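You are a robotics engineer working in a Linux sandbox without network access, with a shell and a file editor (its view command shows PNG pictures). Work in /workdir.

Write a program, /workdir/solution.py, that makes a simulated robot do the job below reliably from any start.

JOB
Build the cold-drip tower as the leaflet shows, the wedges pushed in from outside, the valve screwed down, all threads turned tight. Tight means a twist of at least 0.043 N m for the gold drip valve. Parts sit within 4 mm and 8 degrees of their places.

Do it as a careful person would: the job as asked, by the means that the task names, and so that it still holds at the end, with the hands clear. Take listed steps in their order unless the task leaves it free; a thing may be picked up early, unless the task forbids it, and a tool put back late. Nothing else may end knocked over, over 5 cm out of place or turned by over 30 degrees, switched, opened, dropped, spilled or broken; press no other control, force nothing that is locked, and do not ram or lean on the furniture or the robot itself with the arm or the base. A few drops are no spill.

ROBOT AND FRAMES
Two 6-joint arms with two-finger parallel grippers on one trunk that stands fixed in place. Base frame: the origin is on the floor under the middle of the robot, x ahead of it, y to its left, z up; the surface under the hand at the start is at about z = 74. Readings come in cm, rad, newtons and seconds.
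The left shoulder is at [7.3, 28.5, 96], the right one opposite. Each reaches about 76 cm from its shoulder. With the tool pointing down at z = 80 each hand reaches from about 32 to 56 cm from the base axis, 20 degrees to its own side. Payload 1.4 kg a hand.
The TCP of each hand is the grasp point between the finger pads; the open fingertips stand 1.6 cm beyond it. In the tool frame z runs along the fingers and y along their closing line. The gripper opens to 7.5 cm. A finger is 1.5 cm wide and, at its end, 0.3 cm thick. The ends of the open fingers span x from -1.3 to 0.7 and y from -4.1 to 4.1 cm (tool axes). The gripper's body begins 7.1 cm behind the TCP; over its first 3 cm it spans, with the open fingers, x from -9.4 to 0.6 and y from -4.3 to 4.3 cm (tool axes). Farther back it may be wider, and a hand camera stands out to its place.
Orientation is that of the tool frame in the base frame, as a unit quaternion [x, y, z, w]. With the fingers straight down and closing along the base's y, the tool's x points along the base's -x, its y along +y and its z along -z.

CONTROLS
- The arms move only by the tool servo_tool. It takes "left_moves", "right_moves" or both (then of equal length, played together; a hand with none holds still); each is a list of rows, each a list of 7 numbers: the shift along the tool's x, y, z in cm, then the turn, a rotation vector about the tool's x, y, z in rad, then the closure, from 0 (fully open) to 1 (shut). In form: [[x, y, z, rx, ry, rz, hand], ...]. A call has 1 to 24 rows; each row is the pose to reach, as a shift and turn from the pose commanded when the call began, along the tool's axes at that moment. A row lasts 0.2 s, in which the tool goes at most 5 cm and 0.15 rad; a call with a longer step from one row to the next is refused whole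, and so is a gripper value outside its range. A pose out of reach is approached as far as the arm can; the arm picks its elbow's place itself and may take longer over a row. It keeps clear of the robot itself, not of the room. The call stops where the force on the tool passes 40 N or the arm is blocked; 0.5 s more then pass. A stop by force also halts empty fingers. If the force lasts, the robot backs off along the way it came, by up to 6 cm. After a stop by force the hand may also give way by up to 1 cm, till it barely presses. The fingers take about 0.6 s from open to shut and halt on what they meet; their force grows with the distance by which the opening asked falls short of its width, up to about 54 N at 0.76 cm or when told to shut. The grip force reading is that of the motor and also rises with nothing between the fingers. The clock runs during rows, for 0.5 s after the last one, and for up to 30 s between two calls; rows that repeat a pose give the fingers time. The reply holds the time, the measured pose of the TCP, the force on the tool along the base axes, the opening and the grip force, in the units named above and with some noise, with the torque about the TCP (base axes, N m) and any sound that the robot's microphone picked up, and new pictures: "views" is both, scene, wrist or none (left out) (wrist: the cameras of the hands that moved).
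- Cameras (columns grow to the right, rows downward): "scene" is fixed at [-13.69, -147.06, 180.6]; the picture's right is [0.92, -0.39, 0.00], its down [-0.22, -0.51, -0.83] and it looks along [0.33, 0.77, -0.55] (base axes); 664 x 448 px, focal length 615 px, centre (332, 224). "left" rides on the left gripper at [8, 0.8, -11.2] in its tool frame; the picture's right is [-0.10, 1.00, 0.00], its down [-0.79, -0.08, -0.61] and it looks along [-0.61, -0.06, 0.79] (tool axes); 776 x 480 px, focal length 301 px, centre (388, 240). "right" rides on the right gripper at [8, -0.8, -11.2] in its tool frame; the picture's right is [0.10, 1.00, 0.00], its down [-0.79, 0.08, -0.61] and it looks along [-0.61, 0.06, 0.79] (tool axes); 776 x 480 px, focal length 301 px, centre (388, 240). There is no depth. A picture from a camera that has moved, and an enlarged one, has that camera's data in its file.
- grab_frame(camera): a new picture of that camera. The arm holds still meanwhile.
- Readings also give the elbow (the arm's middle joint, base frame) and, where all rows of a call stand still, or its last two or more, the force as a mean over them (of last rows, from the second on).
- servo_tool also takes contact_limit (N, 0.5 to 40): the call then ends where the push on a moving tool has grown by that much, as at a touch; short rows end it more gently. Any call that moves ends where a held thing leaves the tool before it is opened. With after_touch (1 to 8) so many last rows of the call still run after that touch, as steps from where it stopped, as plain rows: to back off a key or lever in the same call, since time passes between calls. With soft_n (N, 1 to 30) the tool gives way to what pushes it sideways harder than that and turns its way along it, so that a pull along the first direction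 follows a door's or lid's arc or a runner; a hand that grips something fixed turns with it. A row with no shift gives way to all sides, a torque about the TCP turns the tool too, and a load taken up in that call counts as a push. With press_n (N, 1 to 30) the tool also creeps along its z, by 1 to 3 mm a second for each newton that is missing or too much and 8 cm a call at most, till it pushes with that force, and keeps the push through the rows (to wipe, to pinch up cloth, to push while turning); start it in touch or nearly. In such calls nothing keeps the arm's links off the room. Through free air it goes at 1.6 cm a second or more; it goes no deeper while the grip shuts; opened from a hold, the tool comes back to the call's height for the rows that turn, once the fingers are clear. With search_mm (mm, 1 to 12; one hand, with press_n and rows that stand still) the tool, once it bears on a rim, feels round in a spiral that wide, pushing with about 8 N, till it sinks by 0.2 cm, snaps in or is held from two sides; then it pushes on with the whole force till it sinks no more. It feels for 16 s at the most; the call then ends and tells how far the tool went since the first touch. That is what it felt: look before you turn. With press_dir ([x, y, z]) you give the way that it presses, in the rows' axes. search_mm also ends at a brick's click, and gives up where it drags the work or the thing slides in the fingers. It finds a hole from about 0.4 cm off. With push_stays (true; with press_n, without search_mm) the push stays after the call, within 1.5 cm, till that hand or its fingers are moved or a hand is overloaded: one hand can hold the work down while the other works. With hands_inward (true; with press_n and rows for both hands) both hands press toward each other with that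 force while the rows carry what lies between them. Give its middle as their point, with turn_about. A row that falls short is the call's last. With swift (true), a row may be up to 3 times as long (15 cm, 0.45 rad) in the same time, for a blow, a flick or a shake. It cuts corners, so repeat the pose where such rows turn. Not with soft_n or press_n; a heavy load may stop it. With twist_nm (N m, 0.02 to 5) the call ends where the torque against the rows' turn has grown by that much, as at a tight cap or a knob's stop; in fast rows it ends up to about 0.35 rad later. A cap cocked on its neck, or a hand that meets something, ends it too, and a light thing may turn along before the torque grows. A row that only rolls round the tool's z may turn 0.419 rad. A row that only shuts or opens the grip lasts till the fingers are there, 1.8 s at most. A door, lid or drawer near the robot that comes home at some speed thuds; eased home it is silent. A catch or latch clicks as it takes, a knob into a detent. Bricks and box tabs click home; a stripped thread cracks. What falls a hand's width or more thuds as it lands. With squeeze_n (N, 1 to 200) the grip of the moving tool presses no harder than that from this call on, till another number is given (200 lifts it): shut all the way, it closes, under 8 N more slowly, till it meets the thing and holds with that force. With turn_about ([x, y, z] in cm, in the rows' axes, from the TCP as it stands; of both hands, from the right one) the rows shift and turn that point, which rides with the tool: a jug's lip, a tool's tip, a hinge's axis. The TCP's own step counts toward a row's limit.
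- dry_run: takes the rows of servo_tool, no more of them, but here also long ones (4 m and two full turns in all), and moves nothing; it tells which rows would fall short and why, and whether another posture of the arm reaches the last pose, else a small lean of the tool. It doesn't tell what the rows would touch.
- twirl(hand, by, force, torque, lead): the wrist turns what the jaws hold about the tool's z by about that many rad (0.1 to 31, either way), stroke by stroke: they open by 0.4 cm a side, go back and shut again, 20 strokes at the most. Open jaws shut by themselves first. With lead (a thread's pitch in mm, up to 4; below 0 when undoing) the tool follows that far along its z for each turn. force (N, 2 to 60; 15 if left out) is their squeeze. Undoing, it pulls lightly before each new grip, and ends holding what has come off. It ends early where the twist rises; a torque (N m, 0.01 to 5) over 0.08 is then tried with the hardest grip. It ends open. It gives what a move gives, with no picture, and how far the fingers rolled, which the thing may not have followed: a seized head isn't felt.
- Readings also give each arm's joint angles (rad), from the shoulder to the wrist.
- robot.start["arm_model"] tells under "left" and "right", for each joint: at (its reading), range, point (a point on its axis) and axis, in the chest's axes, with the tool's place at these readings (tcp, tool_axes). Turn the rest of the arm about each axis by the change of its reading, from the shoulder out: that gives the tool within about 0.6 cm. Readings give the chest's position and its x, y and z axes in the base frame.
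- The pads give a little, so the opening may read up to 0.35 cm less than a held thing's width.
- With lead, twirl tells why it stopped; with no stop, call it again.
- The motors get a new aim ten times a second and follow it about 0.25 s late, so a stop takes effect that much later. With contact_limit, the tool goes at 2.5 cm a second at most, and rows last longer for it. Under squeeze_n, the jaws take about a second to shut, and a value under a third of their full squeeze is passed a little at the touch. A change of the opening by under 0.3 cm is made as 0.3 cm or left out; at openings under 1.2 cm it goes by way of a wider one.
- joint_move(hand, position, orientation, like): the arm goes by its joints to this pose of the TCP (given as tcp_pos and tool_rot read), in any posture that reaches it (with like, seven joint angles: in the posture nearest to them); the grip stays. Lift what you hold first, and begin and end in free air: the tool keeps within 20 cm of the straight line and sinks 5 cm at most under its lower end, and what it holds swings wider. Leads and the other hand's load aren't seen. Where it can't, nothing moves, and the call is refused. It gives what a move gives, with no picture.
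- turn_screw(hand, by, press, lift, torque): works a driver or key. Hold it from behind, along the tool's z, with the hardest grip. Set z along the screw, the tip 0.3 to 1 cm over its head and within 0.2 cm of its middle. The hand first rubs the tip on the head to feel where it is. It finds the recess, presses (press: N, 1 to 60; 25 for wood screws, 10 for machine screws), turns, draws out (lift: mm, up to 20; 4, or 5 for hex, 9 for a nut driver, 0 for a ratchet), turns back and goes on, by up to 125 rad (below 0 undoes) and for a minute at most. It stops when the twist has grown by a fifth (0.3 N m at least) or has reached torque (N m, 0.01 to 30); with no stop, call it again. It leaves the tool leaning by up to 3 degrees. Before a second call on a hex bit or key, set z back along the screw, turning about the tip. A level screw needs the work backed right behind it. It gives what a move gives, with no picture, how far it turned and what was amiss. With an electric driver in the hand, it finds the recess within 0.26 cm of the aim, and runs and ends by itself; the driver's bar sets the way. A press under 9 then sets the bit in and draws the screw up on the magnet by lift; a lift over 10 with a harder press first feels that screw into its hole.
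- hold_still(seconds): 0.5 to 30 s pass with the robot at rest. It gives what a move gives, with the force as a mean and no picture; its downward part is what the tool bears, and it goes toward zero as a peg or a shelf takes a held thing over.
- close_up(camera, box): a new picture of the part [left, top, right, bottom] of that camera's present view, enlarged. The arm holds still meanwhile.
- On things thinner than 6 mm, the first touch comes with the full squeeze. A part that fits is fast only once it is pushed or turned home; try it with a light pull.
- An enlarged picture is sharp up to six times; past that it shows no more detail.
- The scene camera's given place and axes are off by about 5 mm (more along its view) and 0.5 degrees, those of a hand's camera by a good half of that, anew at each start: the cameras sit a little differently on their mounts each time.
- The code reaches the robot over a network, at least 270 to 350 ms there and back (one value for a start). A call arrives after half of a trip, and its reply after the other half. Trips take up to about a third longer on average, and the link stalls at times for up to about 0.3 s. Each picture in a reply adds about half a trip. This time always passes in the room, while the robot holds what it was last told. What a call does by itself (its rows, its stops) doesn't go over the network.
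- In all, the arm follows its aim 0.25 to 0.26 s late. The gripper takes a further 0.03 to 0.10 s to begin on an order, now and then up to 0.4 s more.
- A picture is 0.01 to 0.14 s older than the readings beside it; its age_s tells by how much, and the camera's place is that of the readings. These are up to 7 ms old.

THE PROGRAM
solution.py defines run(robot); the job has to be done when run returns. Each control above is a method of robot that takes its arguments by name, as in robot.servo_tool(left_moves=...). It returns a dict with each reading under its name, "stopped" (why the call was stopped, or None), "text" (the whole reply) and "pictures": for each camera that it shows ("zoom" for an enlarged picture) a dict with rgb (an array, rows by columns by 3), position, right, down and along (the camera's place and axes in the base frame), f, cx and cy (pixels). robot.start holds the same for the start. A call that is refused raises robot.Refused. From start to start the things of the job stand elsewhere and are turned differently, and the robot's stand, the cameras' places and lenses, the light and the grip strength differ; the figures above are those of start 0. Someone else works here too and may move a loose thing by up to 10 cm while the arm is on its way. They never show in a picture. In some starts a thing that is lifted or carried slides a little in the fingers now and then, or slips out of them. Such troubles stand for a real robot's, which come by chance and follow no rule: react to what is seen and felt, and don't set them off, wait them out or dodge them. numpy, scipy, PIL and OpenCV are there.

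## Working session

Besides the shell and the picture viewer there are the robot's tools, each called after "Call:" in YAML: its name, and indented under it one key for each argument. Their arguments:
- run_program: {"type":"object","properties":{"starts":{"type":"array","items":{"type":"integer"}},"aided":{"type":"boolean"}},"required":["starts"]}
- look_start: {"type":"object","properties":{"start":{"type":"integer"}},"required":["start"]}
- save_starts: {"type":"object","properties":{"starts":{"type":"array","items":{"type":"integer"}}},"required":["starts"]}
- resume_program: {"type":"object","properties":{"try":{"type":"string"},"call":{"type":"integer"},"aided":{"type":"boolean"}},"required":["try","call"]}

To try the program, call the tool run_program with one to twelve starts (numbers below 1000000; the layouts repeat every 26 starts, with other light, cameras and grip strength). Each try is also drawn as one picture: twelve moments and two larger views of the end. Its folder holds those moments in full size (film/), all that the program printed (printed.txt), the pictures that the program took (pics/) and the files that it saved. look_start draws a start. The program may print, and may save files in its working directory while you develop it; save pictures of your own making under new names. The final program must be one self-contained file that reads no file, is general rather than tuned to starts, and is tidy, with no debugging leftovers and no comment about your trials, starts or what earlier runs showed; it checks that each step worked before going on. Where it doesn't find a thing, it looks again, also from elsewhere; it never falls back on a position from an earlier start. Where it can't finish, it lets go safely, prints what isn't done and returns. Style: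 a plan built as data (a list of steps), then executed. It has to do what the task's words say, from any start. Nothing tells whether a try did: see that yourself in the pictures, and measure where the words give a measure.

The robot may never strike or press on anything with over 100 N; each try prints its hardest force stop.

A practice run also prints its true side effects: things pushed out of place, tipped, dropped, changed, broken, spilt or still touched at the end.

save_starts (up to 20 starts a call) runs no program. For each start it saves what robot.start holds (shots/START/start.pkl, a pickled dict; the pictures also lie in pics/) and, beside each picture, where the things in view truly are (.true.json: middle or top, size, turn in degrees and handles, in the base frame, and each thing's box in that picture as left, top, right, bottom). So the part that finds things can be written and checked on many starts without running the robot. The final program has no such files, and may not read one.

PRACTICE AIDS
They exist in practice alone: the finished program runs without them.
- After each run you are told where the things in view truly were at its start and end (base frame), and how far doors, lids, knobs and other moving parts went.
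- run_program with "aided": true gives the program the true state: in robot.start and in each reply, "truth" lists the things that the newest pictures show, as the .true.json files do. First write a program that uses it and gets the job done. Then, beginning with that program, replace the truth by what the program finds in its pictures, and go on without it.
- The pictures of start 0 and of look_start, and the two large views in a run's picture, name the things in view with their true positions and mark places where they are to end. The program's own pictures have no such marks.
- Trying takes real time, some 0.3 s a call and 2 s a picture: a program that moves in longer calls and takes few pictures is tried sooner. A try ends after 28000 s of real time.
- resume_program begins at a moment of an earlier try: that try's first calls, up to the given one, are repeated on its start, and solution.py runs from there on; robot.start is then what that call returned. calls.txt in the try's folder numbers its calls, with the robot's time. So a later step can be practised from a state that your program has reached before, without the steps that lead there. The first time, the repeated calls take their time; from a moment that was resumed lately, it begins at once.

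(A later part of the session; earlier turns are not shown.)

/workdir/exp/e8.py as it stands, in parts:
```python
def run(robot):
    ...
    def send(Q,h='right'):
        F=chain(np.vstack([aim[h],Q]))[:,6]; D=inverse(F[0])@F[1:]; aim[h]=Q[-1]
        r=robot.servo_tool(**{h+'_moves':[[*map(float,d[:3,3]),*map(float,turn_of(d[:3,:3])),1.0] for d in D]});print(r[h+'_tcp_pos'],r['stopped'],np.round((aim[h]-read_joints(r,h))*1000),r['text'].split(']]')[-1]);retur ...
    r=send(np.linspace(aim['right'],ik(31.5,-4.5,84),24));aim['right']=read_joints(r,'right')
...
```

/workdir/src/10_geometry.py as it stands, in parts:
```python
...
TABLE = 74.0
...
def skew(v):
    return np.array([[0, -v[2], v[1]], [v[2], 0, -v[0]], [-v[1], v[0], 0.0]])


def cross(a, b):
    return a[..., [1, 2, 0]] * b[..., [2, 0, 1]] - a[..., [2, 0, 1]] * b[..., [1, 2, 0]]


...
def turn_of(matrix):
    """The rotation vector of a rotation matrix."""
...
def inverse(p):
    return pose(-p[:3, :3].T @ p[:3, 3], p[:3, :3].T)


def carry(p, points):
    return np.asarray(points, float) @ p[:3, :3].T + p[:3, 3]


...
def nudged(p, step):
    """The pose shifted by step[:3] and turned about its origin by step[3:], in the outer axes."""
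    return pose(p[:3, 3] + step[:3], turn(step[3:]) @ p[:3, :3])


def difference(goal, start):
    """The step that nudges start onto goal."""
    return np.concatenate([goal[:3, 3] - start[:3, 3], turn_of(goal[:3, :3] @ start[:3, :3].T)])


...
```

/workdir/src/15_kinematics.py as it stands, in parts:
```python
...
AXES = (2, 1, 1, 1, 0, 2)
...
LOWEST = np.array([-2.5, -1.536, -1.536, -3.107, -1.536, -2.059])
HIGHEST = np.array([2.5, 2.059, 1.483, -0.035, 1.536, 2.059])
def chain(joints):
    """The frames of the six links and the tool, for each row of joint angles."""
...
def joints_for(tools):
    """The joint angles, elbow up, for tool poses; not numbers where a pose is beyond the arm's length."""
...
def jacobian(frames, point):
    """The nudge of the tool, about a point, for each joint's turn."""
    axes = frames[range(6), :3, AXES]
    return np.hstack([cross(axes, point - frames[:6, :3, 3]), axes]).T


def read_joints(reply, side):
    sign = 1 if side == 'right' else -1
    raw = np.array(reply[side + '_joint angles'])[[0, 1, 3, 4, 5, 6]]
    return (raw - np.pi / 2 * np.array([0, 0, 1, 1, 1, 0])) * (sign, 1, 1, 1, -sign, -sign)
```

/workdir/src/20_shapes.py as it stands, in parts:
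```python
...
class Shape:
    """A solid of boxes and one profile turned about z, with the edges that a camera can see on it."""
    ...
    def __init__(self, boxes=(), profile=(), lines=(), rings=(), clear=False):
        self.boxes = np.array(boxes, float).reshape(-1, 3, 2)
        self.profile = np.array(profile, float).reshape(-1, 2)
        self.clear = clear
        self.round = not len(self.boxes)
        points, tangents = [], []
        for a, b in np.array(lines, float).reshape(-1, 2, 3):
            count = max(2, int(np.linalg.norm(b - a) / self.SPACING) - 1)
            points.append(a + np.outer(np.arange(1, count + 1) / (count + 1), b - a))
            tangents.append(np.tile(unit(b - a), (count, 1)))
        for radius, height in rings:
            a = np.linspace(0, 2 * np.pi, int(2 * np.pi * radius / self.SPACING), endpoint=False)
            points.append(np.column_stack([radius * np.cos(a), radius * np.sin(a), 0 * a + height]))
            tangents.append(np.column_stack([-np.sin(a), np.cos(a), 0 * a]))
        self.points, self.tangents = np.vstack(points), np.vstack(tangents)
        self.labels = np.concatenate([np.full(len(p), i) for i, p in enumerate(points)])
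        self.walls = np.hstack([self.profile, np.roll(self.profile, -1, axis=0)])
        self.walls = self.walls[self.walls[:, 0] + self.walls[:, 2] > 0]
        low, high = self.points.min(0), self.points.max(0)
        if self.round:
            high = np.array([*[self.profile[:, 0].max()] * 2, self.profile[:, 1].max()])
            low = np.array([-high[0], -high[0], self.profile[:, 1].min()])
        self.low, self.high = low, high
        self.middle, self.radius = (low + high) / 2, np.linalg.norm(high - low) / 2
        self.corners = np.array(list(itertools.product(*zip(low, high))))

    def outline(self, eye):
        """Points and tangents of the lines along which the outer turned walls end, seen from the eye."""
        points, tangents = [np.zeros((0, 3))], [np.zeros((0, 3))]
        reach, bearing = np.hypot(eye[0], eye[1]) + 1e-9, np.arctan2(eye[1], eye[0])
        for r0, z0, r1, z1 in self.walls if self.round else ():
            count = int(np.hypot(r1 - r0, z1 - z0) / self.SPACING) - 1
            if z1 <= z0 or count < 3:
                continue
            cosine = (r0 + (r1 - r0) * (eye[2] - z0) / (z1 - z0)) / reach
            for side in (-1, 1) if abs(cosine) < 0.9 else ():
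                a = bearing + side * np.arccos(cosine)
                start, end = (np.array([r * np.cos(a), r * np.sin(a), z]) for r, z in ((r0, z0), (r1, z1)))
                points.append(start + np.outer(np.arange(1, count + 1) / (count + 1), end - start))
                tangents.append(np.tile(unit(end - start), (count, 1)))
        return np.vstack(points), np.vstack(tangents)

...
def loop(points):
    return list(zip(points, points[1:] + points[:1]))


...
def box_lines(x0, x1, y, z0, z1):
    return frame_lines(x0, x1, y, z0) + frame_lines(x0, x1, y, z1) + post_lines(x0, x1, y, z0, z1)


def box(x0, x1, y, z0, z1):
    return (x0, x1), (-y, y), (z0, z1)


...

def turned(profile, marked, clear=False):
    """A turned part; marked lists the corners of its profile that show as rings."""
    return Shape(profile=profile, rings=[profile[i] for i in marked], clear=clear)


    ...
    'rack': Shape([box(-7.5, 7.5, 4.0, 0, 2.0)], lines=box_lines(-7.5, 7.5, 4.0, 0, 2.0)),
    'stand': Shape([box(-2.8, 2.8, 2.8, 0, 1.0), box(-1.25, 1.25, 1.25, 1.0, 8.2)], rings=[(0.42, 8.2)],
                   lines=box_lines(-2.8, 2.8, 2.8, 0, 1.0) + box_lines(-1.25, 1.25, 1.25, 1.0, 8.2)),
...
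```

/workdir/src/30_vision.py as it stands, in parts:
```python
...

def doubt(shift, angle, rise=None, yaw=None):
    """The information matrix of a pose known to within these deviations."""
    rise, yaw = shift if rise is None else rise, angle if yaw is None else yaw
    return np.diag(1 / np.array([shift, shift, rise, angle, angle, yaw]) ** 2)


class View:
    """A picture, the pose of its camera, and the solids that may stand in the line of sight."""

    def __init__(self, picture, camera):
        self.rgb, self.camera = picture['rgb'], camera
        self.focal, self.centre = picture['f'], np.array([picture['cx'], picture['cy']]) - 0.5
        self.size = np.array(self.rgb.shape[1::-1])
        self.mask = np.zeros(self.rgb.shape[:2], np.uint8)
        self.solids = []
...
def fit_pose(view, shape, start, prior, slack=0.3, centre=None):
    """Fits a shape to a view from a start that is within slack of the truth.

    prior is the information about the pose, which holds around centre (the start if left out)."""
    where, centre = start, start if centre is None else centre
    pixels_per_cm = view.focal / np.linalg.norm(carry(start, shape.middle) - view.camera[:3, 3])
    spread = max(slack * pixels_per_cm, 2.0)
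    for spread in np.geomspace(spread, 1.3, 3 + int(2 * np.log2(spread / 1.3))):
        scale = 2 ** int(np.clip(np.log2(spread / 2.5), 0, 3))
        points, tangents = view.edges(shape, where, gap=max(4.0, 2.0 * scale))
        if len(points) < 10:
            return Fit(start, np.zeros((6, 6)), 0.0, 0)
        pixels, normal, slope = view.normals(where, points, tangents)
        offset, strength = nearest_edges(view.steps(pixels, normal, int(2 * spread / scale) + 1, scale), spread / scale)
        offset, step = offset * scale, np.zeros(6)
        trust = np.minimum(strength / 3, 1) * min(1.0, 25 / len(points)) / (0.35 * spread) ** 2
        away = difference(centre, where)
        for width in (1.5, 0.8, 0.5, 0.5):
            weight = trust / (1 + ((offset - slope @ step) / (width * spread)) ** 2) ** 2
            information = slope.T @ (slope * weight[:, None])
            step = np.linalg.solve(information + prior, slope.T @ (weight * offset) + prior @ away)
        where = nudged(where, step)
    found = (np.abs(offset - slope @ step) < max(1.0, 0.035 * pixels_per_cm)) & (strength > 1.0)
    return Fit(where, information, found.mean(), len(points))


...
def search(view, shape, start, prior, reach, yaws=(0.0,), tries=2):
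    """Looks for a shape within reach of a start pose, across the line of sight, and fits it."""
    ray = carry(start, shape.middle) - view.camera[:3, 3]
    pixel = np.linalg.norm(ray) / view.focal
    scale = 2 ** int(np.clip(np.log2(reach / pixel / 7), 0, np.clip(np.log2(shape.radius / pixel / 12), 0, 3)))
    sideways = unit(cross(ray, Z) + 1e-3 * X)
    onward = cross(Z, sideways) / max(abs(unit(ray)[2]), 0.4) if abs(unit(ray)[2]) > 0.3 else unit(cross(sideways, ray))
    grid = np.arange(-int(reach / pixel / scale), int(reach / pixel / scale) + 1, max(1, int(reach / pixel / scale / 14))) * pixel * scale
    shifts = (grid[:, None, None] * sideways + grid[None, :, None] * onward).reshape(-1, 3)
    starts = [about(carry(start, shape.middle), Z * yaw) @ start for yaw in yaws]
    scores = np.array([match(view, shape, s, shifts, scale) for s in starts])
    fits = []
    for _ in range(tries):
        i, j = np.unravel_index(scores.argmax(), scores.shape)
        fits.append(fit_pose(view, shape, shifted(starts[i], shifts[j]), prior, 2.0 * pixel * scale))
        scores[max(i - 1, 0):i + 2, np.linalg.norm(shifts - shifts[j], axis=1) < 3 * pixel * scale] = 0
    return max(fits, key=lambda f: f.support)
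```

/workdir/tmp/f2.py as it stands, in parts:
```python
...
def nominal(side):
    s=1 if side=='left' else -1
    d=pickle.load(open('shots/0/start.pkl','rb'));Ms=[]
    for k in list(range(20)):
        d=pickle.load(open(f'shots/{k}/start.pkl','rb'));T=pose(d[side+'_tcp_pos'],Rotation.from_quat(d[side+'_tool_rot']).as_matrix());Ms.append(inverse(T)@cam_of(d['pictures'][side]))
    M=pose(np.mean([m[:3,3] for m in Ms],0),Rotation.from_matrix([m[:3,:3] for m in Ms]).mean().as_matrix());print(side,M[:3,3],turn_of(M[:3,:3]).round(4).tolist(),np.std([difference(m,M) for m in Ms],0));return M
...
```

```bash
cd /workdir && python3 - <<'E'
import re
s=open('src/20_shapes.py').read()
s=s.replace('''        self.corners = np.array(list(itertools.product(*zip(low, high))))
''','''        self.corners = np.array(list(itertools.product(*zip(low, high))))
        self.drums = np.array([(max(r0, r1), z0, z1) for r0, z0, r1, z1 in self.walls if z1 > z0 and self.round]).reshape(-1, 3)
        self.hull = self.points[::9]
        if self.round:
            a = np.arange(12) * np.pi / 6
            self.hull = np.vstack([np.column_stack([r * np.cos(a), r * np.sin(a), 0 * a + z]) for r, *ends in self.drums for z in ends])

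    def distance(self, points):
        """How far points (in the shape's frame) lie outside the solid, with turned parts taken as filled."""
        if self.round:
            radius, low, high = self.drums.T
            beyond = np.stack([np.hypot(points[:, :1], points[:, 1:2]) - radius,
                               np.abs(points[:, 2:] - (low + high) / 2) - (high - low) / 2], -1)
        else:
            beyond = np.abs(points[:, None] - self.boxes.mean(2)) - (self.boxes[..., 1] - self.boxes[..., 0]) / 2
        return (np.sqrt((np.maximum(beyond, 0) ** 2).sum(2)) + np.minimum(beyond.max(2), 0)).min(1)
''')
s=s.replace('''def turned(profile''','''def shelf_rest():
    rails = [((-8.0, 8.0), (y - 0.6, y + 0.6), (0, 1.2)) for y in (-4.5, 4.5)]
    lines = [np.add(line, (0, y, 0)) for y in (-4.5, 4.5) for line in box_lines(-8.0, 8.0, 0.6, 0, 1.2)]
    return Shape(rails + [box(-1.2, 1.2, 3.9, 0, 0.4)], lines=lines + [((x, -3.9, 0.4), (x, 3.9, 0.4)) for x in (-1.2, 1.2)])


def turned(profile''')
s=s.replace('''    'stand': Shape(''','''    'rest': shelf_rest(),
    'leaflet': Shape([box(0, 0.3, 21.0, 0, 29.7)], lines=loop([(0, -21.0, 0), (0, 21.0, 0), (0, 21.0, 29.7), (0, -21.0, 29.7)])),
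    'stand': Shape(''')
open('src/20_shapes.py','w').write(s)
s=open('src/30_vision.py').read()
a=s.index('def doubt');b=s.index('class View')
s=s[:a]+s[b:]
s=s.replace("trust = np.minimum(strength / 3, 1) * min(1.0, 25 / len(points)) / (0.35 * spread) ** 2","trust = np.minimum(strength / 3, 1) * min(1.0, 25 / len(points)) / ((0.35 * spread) ** 2 + (0.025 * pixels_per_cm) ** 2)")
s=s.replace("prior, 2.0 * pixel * scale))","prior, 2.0 * pixel * scale, start))")
open('src/30_vision.py','w').write(s)
E
cat > src/40_belief.py <<'E'


# ---------------------------------------------------------------- what is known, and how well

class Trouble(Exception):
    """Something did not go as planned."""


def doubt(shift, angle, rise=None, yaw=None, pivot=(0, 0, 0)):
    """The covariance of a pose with these deviations, for turns about a pivot that is offset from its origin."""
    rise, yaw = shift if rise is None else rise, angle if yaw is None else yaw
    lever = np.eye(6)
    lever[:3, 3:] = skew(pivot)
    return lever @ np.diag(np.array([shift, shift, rise, angle, angle, yaw]) ** 2) @ lever.T


class Belief:
    """A Kalman filter over the errors of all nodes; each node owns a slice of the covariance."""

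    def __init__(self):
        self.covariance, self.nodes = np.zeros((0, 0)), []

    def add(self, node, covariance):
        part = slice(len(self.covariance), len(self.covariance) + len(covariance))
        self.covariance = np.pad(self.covariance, (0, len(covariance)))
        self.covariance[part, part] = covariance
        self.nodes.append(node)
        return part

    def replace(self, part, slope, noise):
        """The errors of one part become slope times all errors, plus noise."""
        rows = slope @ self.covariance
        self.covariance[part], self.covariance[:, part] = rows, rows.T
        self.covariance[part, part] = rows @ slope.T + noise

    def update(self, slope, information, pull):
        """Takes in a measurement of slope times the errors; pull is its information times its surprise."""
        shared = self.covariance @ slope.T
        gain = shared @ np.linalg.inv(np.eye(len(pull)) + information @ slope @ shared)
        step = gain @ pull
        self.covariance -= gain @ information @ shared.T
        self.covariance = (self.covariance + self.covariance.T) / 2 + np.diag((0.04 * step) ** 2)
        for node in self.nodes:
            node.correct(step[node.part])


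class Node:
    """A frame whose pose in its parent, or in the room, is estimated."""

    def __init__(self, belief, parent, local, covariance):
        self.belief, self.parent, self.local = belief, parent, local
        self.part = belief.add(self, covariance)

    @property
    def outer(self):
        return self.parent.pose if self.parent else np.eye(4)

    @property
    def pose(self):
        return self.outer @ self.local

    def own_slope(self, point):
        slope = np.kron(np.eye(2), self.outer[:3, :3])
        slope[:3, 3:] = skew(self.pose[:3, 3] - point) @ slope[3:, 3:]
        return slope

    def slope(self, point):
        """How this frame is nudged, about a point in the room, by each error of the belief."""
        slope = self.parent.slope(point) if self.parent else np.zeros((6, len(self.belief.covariance)))
        slope[:, self.part] += self.own_slope(point)
        return slope

    def doubt_from(self, other, point):
        """The covariance of this frame's pose as seen from another, about a point."""
        slope = self.slope(point) - other.slope(point)
        return slope @ self.belief.covariance @ slope.T

    def correct(self, step):
        self.local = nudged(self.local, step)

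    def loosen(self, covariance):
        """Adds doubt that is given in the room's axes."""
        axes = np.kron(np.eye(2), self.outer[:3, :3])
        self.belief.covariance[self.part, self.part] += axes.T @ covariance @ axes

    def attach(self, parent):
        """From now on the frame rides with another parent."""
        here = self.pose
        slope = self.slope(here[:3, 3]) - (parent.slope(here[:3, 3]) if parent else 0)
        self.parent = parent
        self.local = inverse(self.outer) @ here
        self.belief.replace(self.part, np.kron(np.eye(2), self.outer[:3, :3]).T @ slope, 0)

    def put(self, parent, where, covariance):
        """Forgets the frame's past and sets it at a pose in the room."""
        self.parent = parent
        self.local = inverse(self.outer) @ where
        self.belief.replace(self.part, np.zeros((6, len(self.belief.covariance))), 0)
        self.loosen(covariance)
E
cat > src/45_arm.py <<'E'


# ---------------------------------------------------------------- an arm

FULL_OPENING = 7.5
FINGER_BACK = np.array([(0.65, 0.276, 1.6), (0.65, 0.759, -1.125), (0.65, 2.3, -4.8), (0.65, 2.3, -7.0)])
FINGER_PAD = np.array([(0.65, 0, 1.6), (-0.42, 0, 1.6), (-1.44, 0, 0.58), (-4.54, 0, -4.35)])


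def both_fingers(points, opening):
    """Points of the finger on the tool's +y side, given from its pad, and their twins on the other."""
    points = np.array(points, float)
    points[..., 1] += opening / 2
    twins = points.copy()
    twins[..., 1] *= -1
    return np.concatenate([points, twins])


def balls(radius, xs, ys, zs):
    return [(x, y, z, radius) for x in xs for y in ys for z in zs]


def finger_balls():
    result = []
    for z in (1.38, 0.7, 0.0, -0.8, -1.7, -2.7, -3.9, -5.9):
        radius = max(np.interp(-z, -FINGER_BACK[:, 2], FINGER_BACK[:, 1]) / 2, 0.22)
        far = np.interp(-z, (-1.6, -0.6, 3.8, 5.1), (-0.45, -1.5, -5.5, -9.9))
        result += balls(radius, np.linspace(far + radius, 0.65 - radius, 2 + int(-far / (1 + radius))), [radius], [z])
    return np.array(result)


FINGER_BALLS = finger_balls()
PALM_BALLS = np.array(balls(1.2, np.linspace(-8.5, -0.5, 5), np.linspace(-3.6, 3.6, 5), [-7.4])
                      + balls(3.1, [-4.4], [0], np.linspace(-10.5, -18.5, 5)) + balls(1.5, [-8.3], [0], [-9.5])
                      + balls(3.9, [-11.2], [0], [-17.0]) + balls(0.7, np.linspace(-1, 6.5, 8), [0], [-12.3])
                      + balls(2.0, [8.4], [0], [-12.0]))
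LINK_BALLS = {1: np.array(balls(4.2, [0], [0], np.linspace(0, 26.4, 6))),
              2: np.array(balls(3.8, np.linspace(4, 24.5, 6), [0], [6.0])),
              3: np.array(balls(3.6, [0], [0], [-3.7]))}


class Tool(Node):
    """The tool's frame.  The true joint angles differ from the read ones by an offset, by sag under the
    hand's weight, by play on the side the motor pulls to, and by a slack that changes as they move."""
    MEANS = np.array([[0] * 6, [0, 0, 0, 1e-3, 0, 0], [2.7e-3, 1e-3, 1e-3, 1e-3, 2.5e-3, 2.5e-3], [0] * 6], float)
    DEVIATIONS = np.array([[0.02, 0.03, 0.03, 0.06, 0.04, 0.06], [1e-6, 3e-4, 3e-4, 8e-4, 1e-3, 1e-3],
                           [1e-3] * 6, [1.5e-3, 1.5e-3, 1.5e-3, 2.5e-3, 2.5e-3, 2.5e-3]])

    def __init__(self, belief, shoulder, reading):
        super().__init__(belief, shoulder, None, np.diag(self.DEVIATIONS.ravel() ** 2))
        self.errors, self.reading = self.MEANS.copy(), reading
        self.read(reading, np.zeros(6))

    @staticmethod
    def levers(joints):
        """The lever of the hand's weight about each joint, for rows of joint angles."""
        frames = chain(joints)
        arms = (frames[:, 6] @ (-3.5, 0, -9.0, 1))[:, None, :3] - frames[:, :6, :3, 3]
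        return -cross(frames[:, range(6), :3, AXES].swapaxes(0, 1), arms)[..., 2]

    def read(self, reading, lag):
        kept = np.exp(-np.abs(reading - self.reading) / 0.03 - 0.003)
        slack = slice(self.part.stop - 6, self.part.stop)
        slope = np.zeros((6, len(self.belief.covariance)))
        slope[:, slack] = np.diag(kept)
        self.belief.replace(slack, slope, np.diag((1 - kept ** 2) * self.DEVIATIONS[3] ** 2))
        self.errors[3] *= kept
        self.reading, self.side = reading, np.tanh(lag / 0.004)
        self.causes = np.array([np.ones(6), self.levers(reading)[0], -self.side, np.ones(6)])
        self.correct(np.zeros(24))

    def correct(self, step):
        self.errors += step.reshape(4, 6)
        self.joints = self.reading + (self.errors * self.causes).sum(0)
        self.frames = chain(self.joints)[0]
        self.local = self.frames[6]

    def own_slope(self, point):
        return np.tile(jacobian(self.outer @ self.frames, point), 4) * self.causes.ravel()

    def readings_for(self, joints):
        """What the motors will read at these true joint angles, play aside."""
        return joints - self.errors[0] - self.errors[1] * self.levers(joints)


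class Arm:
    """One arm with its hand and camera.  It is steered by joint angles, with friction made up for."""
    ROW_TIME, MOST_ROWS = 0.2, 24
    SCATTER = 0.002

    def __init__(self, world, side, start):
        self.world, self.side = world, side
        self.outward = 1 if side == 'left' else -1
        belief, reading = world.belief, read_joints(start, side)
        shoulder = Node(belief, None, pose((6, 30 * self.outward, 96)), np.diag(np.array([1.5, 0.6, 0.5, 0.01, 0.02, 0.005]) ** 2))
        self.nominal_shoulder = shoulder.pose
        self.tool = Tool(belief, shoulder, reading)
        mount = inverse(shoulder.pose @ chain(reading)[0, 6]) @ camera_pose(start['pictures'][side])
        self.camera = Camera(side, start['pictures'][side], belief, self.tool, mount, doubt(0.35, 0.004))
        self.aim, self.opening, self.closure = reading, start[side + '_width'], 0.0
        self.friction = np.outer((-1, 1), (0.007, 0.016, 0.016, 0.014, 0.012, 0.012))
        self.held = None

    @property
    def pose(self):
        return self.tool.pose

    @property
    def joints(self):
        return self.tool.joints

    def read(self, reply):
        reading = read_joints(reply, self.side)
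        self.tool.read(reading, self.aim - reading)
        self.opening = reply[self.side + '_width']

    def solve(self, tools):
        """True joint angles for tool poses in the room."""
        return joints_for(inverse(self.tool.outer) @ tools)

    def margin(self, joints):
        """How far rows of joint angles stay from the joints' limits and from a stretched elbow."""
        readings = self.tool.readings_for(np.nan_to_num(joints).reshape(-1, 6)).reshape(joints.shape)
        margin = np.minimum(np.minimum(readings - LOWEST, HIGHEST - readings).min(-1), (joints[..., 2] + 1.1) / 2)
        return np.nan_to_num(margin, nan=-1.0)

    def balls(self, joints, opening=None, load=None):
        """Centres, for each row of joint angles, and radii of balls that cover the load, the hand and the links."""
        frames = self.tool.outer @ chain(joints)
        hand = np.vstack([both_fingers(FINGER_BALLS, self.opening if opening is None else opening), PALM_BALLS])
        if load is not None:
            hand = np.vstack([np.pad(load, ((0, 0), (0, 1))), hand])
        groups = {6: hand, **LINK_BALLS}
        centres = [group[:, :3] @ frames[:, i, :3, :3].swapaxes(1, 2) + frames[:, i, None, :3, 3] for i, group in groups.items()]
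        return np.hstack(centres), np.concatenate([group[:, 3] for group in groups.values()])

    def resync(self):
        """Makes the commanded pose the read one."""
        self.aim = self.tool.reading
        here = self.nominal_shoulder @ chain(self.aim)[0, 6]
        try:
            self.world.call('joint_move', hand=self.side, position=here[:3, 3].tolist(),
                            orientation=Rotation.from_matrix(here[:3, :3]).as_quat().tolist())
        except self.world.robot.Refused:
            pass

    def send(self, aims, **options):
        """Commands rows of motor angles."""
        aims = np.vstack([self.aim, np.clip(aims, LOWEST + 0.004, HIGHEST - 0.004)])
        counts = np.ceil(row_lengths(aims, 4.8, 0.145) + 1e-9).astype(int)
        aims = np.vstack([np.linspace(a, b, n + 1)[1:] for a, b, n in zip(aims, aims[1:], counts)])
        for batch in np.array_split(aims, int(np.ceil(len(aims) / self.MOST_ROWS))):
            moves = inverse(chain(self.aim)[0, 6]) @ chain(batch)[:, 6]
            rows = [[*move[:3, 3].tolist(), *turn_of(move[:3, :3]).tolist(), self.closure] for move in moves]
            self.aim = batch[-1]
            reply = self.world.call('servo_tool', **{self.side + '_moves': rows}, **options)
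            if reply['stopped'] or np.abs(self.aim - self.tool.reading).max() > 0.2:
                self.resync()
                raise Trouble(f"the {self.side} arm was stopped: {reply['stopped'] or 'it was held back'}")

    def follow(self, path, free=True):
        """Moves through rows of true joint angles; in free air it learns the joints' friction from the move."""
        tool, before = self.tool, self.tool.reading
        readings = tool.readings_for(np.vstack([tool.joints, path]))
        readings = readings[1:] - readings[0] + before
        aims, turning_point, way = [], before, np.zeros(6)
        for reading, ahead in zip([before, *readings], [readings[min(3, len(path) - 1)], *readings]):
            moved = ahead - turning_point
            going = (np.abs(moved) > 0.001) | (moved * way > 0)
            way, turning_point = np.where(going, np.sign(moved), way), np.where(going, reading, turning_point)
            pulled = reading + tool.errors[2] * (way - tool.side) + np.where(way > 0, self.friction[1], self.friction[0])
            aims.append(np.where(way == 0, before + np.clip(self.aim - before, *0.7 * self.friction), pulled))
        self.send(aims + aims[-1:] * 2)
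        if free:
            lag, pulling = self.aim - tool.reading, np.array([way < 0, way > 0])
            stuck = (tool.reading - before) * way < 0.003 + tool.errors[2] * (1 - way * tool.side)
            learnt = self.friction + 0.5 * (lag + stuck * way * 0.002 - self.friction)
            self.friction = np.where(pulling, np.clip(learnt, [[-0.06], [0.001]], [[-0.001], [0.05]]), self.friction)

    def swing_to(self, joints, pace=1.0):
        """Moves along a straight line in joint space, easing in and out."""
        length = row_lengths(np.linspace(self.joints, joints, 9), 3.6 * pace, 0.11 * pace).max() * 8
        for goal in np.linspace(self.joints, joints, int(length / 17) + 2)[1:]:
            self.follow(self.joints + eased(length / (int(length / 17) + 1)) * (goal - self.joints), free=False)

    def line(self, start, goal, shares):
        """Joint angles at these shares of the straight way between two tool poses."""
        step = difference(goal, start)
        return self.solve(np.array([nudged(start, step * share) for share in np.ravel(shares)]))

    def glide(self, goal, speed=4.0, free=True):
        """Moves the tool along a straight line."""
        step = difference(goal, self.pose)
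        path = self.line(self.pose, goal, eased(max(np.linalg.norm(step[:3]), 25 * np.linalg.norm(step[3:])) / speed / self.ROW_TIME))
        if self.margin(path).min() < -0.12:
            raise Trouble(f'the {self.side} arm cannot reach there')
        self.follow(path, free)

    def trim(self, error, point, tolerance, free=True):
        """Makes a small nudge about a point with those joints whose scatter harms it least."""
        slope = jacobian(self.tool.outer @ self.tool.frames, point) / tolerance[:, None]
        room = self.tool.reading - np.array([LOWEST, HIGHEST]) + (self.friction - [[0.004], [-0.004]])
        slopes = slope * SUBSETS[:, None]
        steps = np.linalg.solve(slopes.swapaxes(1, 2) @ slopes + 50 * np.eye(6), slopes.swapaxes(1, 2) @ (error / tolerance)[:, None])[..., 0]
        steps = np.clip(np.sign(steps) * np.maximum(np.abs(steps), 0.0025) * SUBSETS, np.minimum(-room[0], 0), np.maximum(-room[1], 0))
        costs = ((steps @ slope.T - error / tolerance) ** 2).sum(1) + (slopes ** 2).sum((1, 2)) * self.SCATTER ** 2
        step = steps[costs.argmin()]
        count = 1 + int(np.abs(step).max() / 0.015)
        self.follow(self.joints + np.arange(1, count + 1)[:, None] / count * step, free)

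    def grip(self, opening, squeeze=None):
        """Sets the fingers' opening; with a squeeze, they shut until they hold with that force."""
        self.closure = 1.0 if squeeze else float(np.clip(1 - opening / FULL_OPENING, 0, 1))
        here = self.tool.reading + np.clip(self.aim - self.tool.reading, *0.7 * self.friction)
        self.send([here] * (7 if squeeze else 4), **({'squeeze_n': squeeze} if squeeze else {}))


SUBSETS = np.array(list(itertools.product((0, 1), repeat=6)))[1:]


def row_lengths(joints, shift, angle):
    """The steps between rows of joint angles, as multiples of an allowed shift or turn of the tool."""
    tools = chain(joints)[:, 6]
    shifts = np.linalg.norm(np.diff(tools[:, :3, 3], axis=0), axis=1)
    cosines = ((tools[1:, :3, :3] * tools[:-1, :3, :3]).sum((1, 2)) - 1) / 2
    return np.maximum(shifts / shift, np.arccos(np.clip(cosines, -1, 1)) / angle)


def eased(rows):
    """Shares of a way that takes about that many rows at full speed, as a column."""
    count = int(np.ceil(rows)) + 2
    speeds = np.minimum(np.minimum(np.arange(1, count + 1), np.arange(count, 0, -1)), 3)
    return (np.cumsum(speeds) / speeds.sum())[:, None]
E
cat > src/50_planning.py <<'E'


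# ---------------------------------------------------------------- keeping clear

TRUNK = Shape([((-25, 15.5), (-43, 43), (70, 87.5)), ((-25, 7), (-7, 7), (70, 170))], lines=box_lines(-25, 15.5, 43, 70, 170))
SHOULDER_ROOM = 8.5


class Space:
    """The room as one arm meets it, with a given opening and load; things maps each obstacle to its pose."""

    def __init__(self, arm, things, opening=None, load=None, other=None):
        self.arm, self.opening, self.load = arm, opening, load
        self.solids = [(thing.shape, inverse(where)) for thing, where in things.items()]
        self.other = other.balls(other.joints, load=load_of(other)) if other else None

    def clearance(self, joints, enough=3.0):
        """The least distance to anything for each row of joint angles, told up to enough."""
        centres, radii = self.arm.balls(joints, self.opening, self.load)
        gaps = np.minimum(centres[..., 2] - TABLE - radii, enough)
        hand = slice(len(radii) - sum(map(len, LINK_BALLS.values())))
        own = np.linalg.norm(centres[:, hand, :2] - self.arm.tool.outer[:2, 3], axis=2) - SHOULDER_ROOM - radii[hand]
        gaps[:, hand] = np.minimum(gaps[:, hand], own)
        low, high = centres.min((0, 1)), centres.max((0, 1))
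        for shape, back in self.solids + [(TRUNK, np.eye(4))]:
            middle = back[:3, :3].T @ (shape.middle - back[:3, 3])
            if np.linalg.norm(middle - np.clip(middle, low, high)) > shape.radius + enough + 4:
                continue
            local = centres @ back[:3, :3].T + back[:3, 3]
            near = np.maximum(shape.low - local, local - shape.high).max(2) < enough + radii
            gaps[near] = np.minimum(gaps[near], shape.distance(local[near]) - np.broadcast_to(radii, near.shape)[near])
        if self.other:
            for centre, radius in zip(*coarse(self.other[0][0], self.other[1])):
                gaps = np.minimum(gaps, np.linalg.norm(centres - centre, axis=2) - radii - radius - 1.5)
        return gaps.min(1)

    def passable(self, a, b, need):
        """Whether the straight way between two postures keeps clear; need tells the clearance due along it."""
        path = np.linspace(a, b, 3 + int(np.abs(b - a) @ (45, 45, 45, 30, 22, 16) / 2.0))
        return all((self.clearance(part) >= need(part)).all() for part in (path[::4], path))

    def route(self, goal):
        """Postures to pass on a clear way to the goal."""
        start = self.arm.joints
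        ends = np.array([start, goal])
        at_ends = self.clearance(ends) - 0.15

        def need(path):
            away = np.linalg.norm((path[:, None] - ends) * (45, 45, 45, 30, 22, 16), axis=2)
            return np.minimum((at_ends + 0.08 * np.maximum(away - 3, 0)).min(1), 2.2)

        if self.passable(start, goal, need):
            return [goal]
        random = np.random.default_rng(0)
        trees = [[(start, None)], [(goal, None)]]
        for attempt in range(500):
            grown, other = trees[attempt % 2], trees[1 - attempt % 2]
            share, wildness = random.uniform() ** 2, 0.1 + attempt / 300
            via = grown[0][0] + share * (other[0][0] - grown[0][0]) + wildness * random.normal(size=6) * (1, 1, 1, 1, 0.5, 1)
            via += random.uniform() * np.array([0, -0.7, 0.5, 0, 0, 0])
            if self.arm.margin(via[None])[0] < 0.02 or self.clearance(via)[0] < need(via[None])[0]:
                continue
            links = [min(tree, key=lambda node: np.abs(node[0] - via).sum()) for tree in (grown, other)]
            if not self.passable(links[0][0], via, need):
                continue
            grown.append((via, links[0]))
            if self.passable(via, links[1][0], need):
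                way = branch(grown[-1])[::-1] + branch(links[1])
                return self.shortened(way[::-1] if attempt % 2 else way, need)
        raise Trouble(f'there is no clear way for the {self.arm.side} arm')

    def shortened(self, way, need):
        result = [0]
        while result[-1] < len(way) - 1:
            result.append(next(i for i in range(len(way) - 1, result[-1], -1)
                               if i == result[-1] + 1 or self.passable(way[result[-1]], way[i], need)))
        return [way[i] for i in result[1:]]


def branch(node):
    return [node[0]] + (branch(node[1]) if node[1] else [])


def coarse(centres, radii):
    """Fewer, larger balls that cover the given ones."""
    result, left = [], np.ones(len(radii), bool)
    while left.any():
        i = np.flatnonzero(left)[radii[left].argmax()]
        reach = np.linalg.norm(centres - centres[i], axis=1) + radii
        covered = left & (reach <= max(radii[i], 3.0) + 0.5)
        result.append((centres[i], reach[covered].max()))
        left &= ~covered
    return map(np.array, zip(*result))


def load_of(arm):
    """Points of what an arm holds, in its tool's frame."""
    return carry(arm.held.local, arm.held.shape.hull) if arm.held else None
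E
```

```text
(no output)
```

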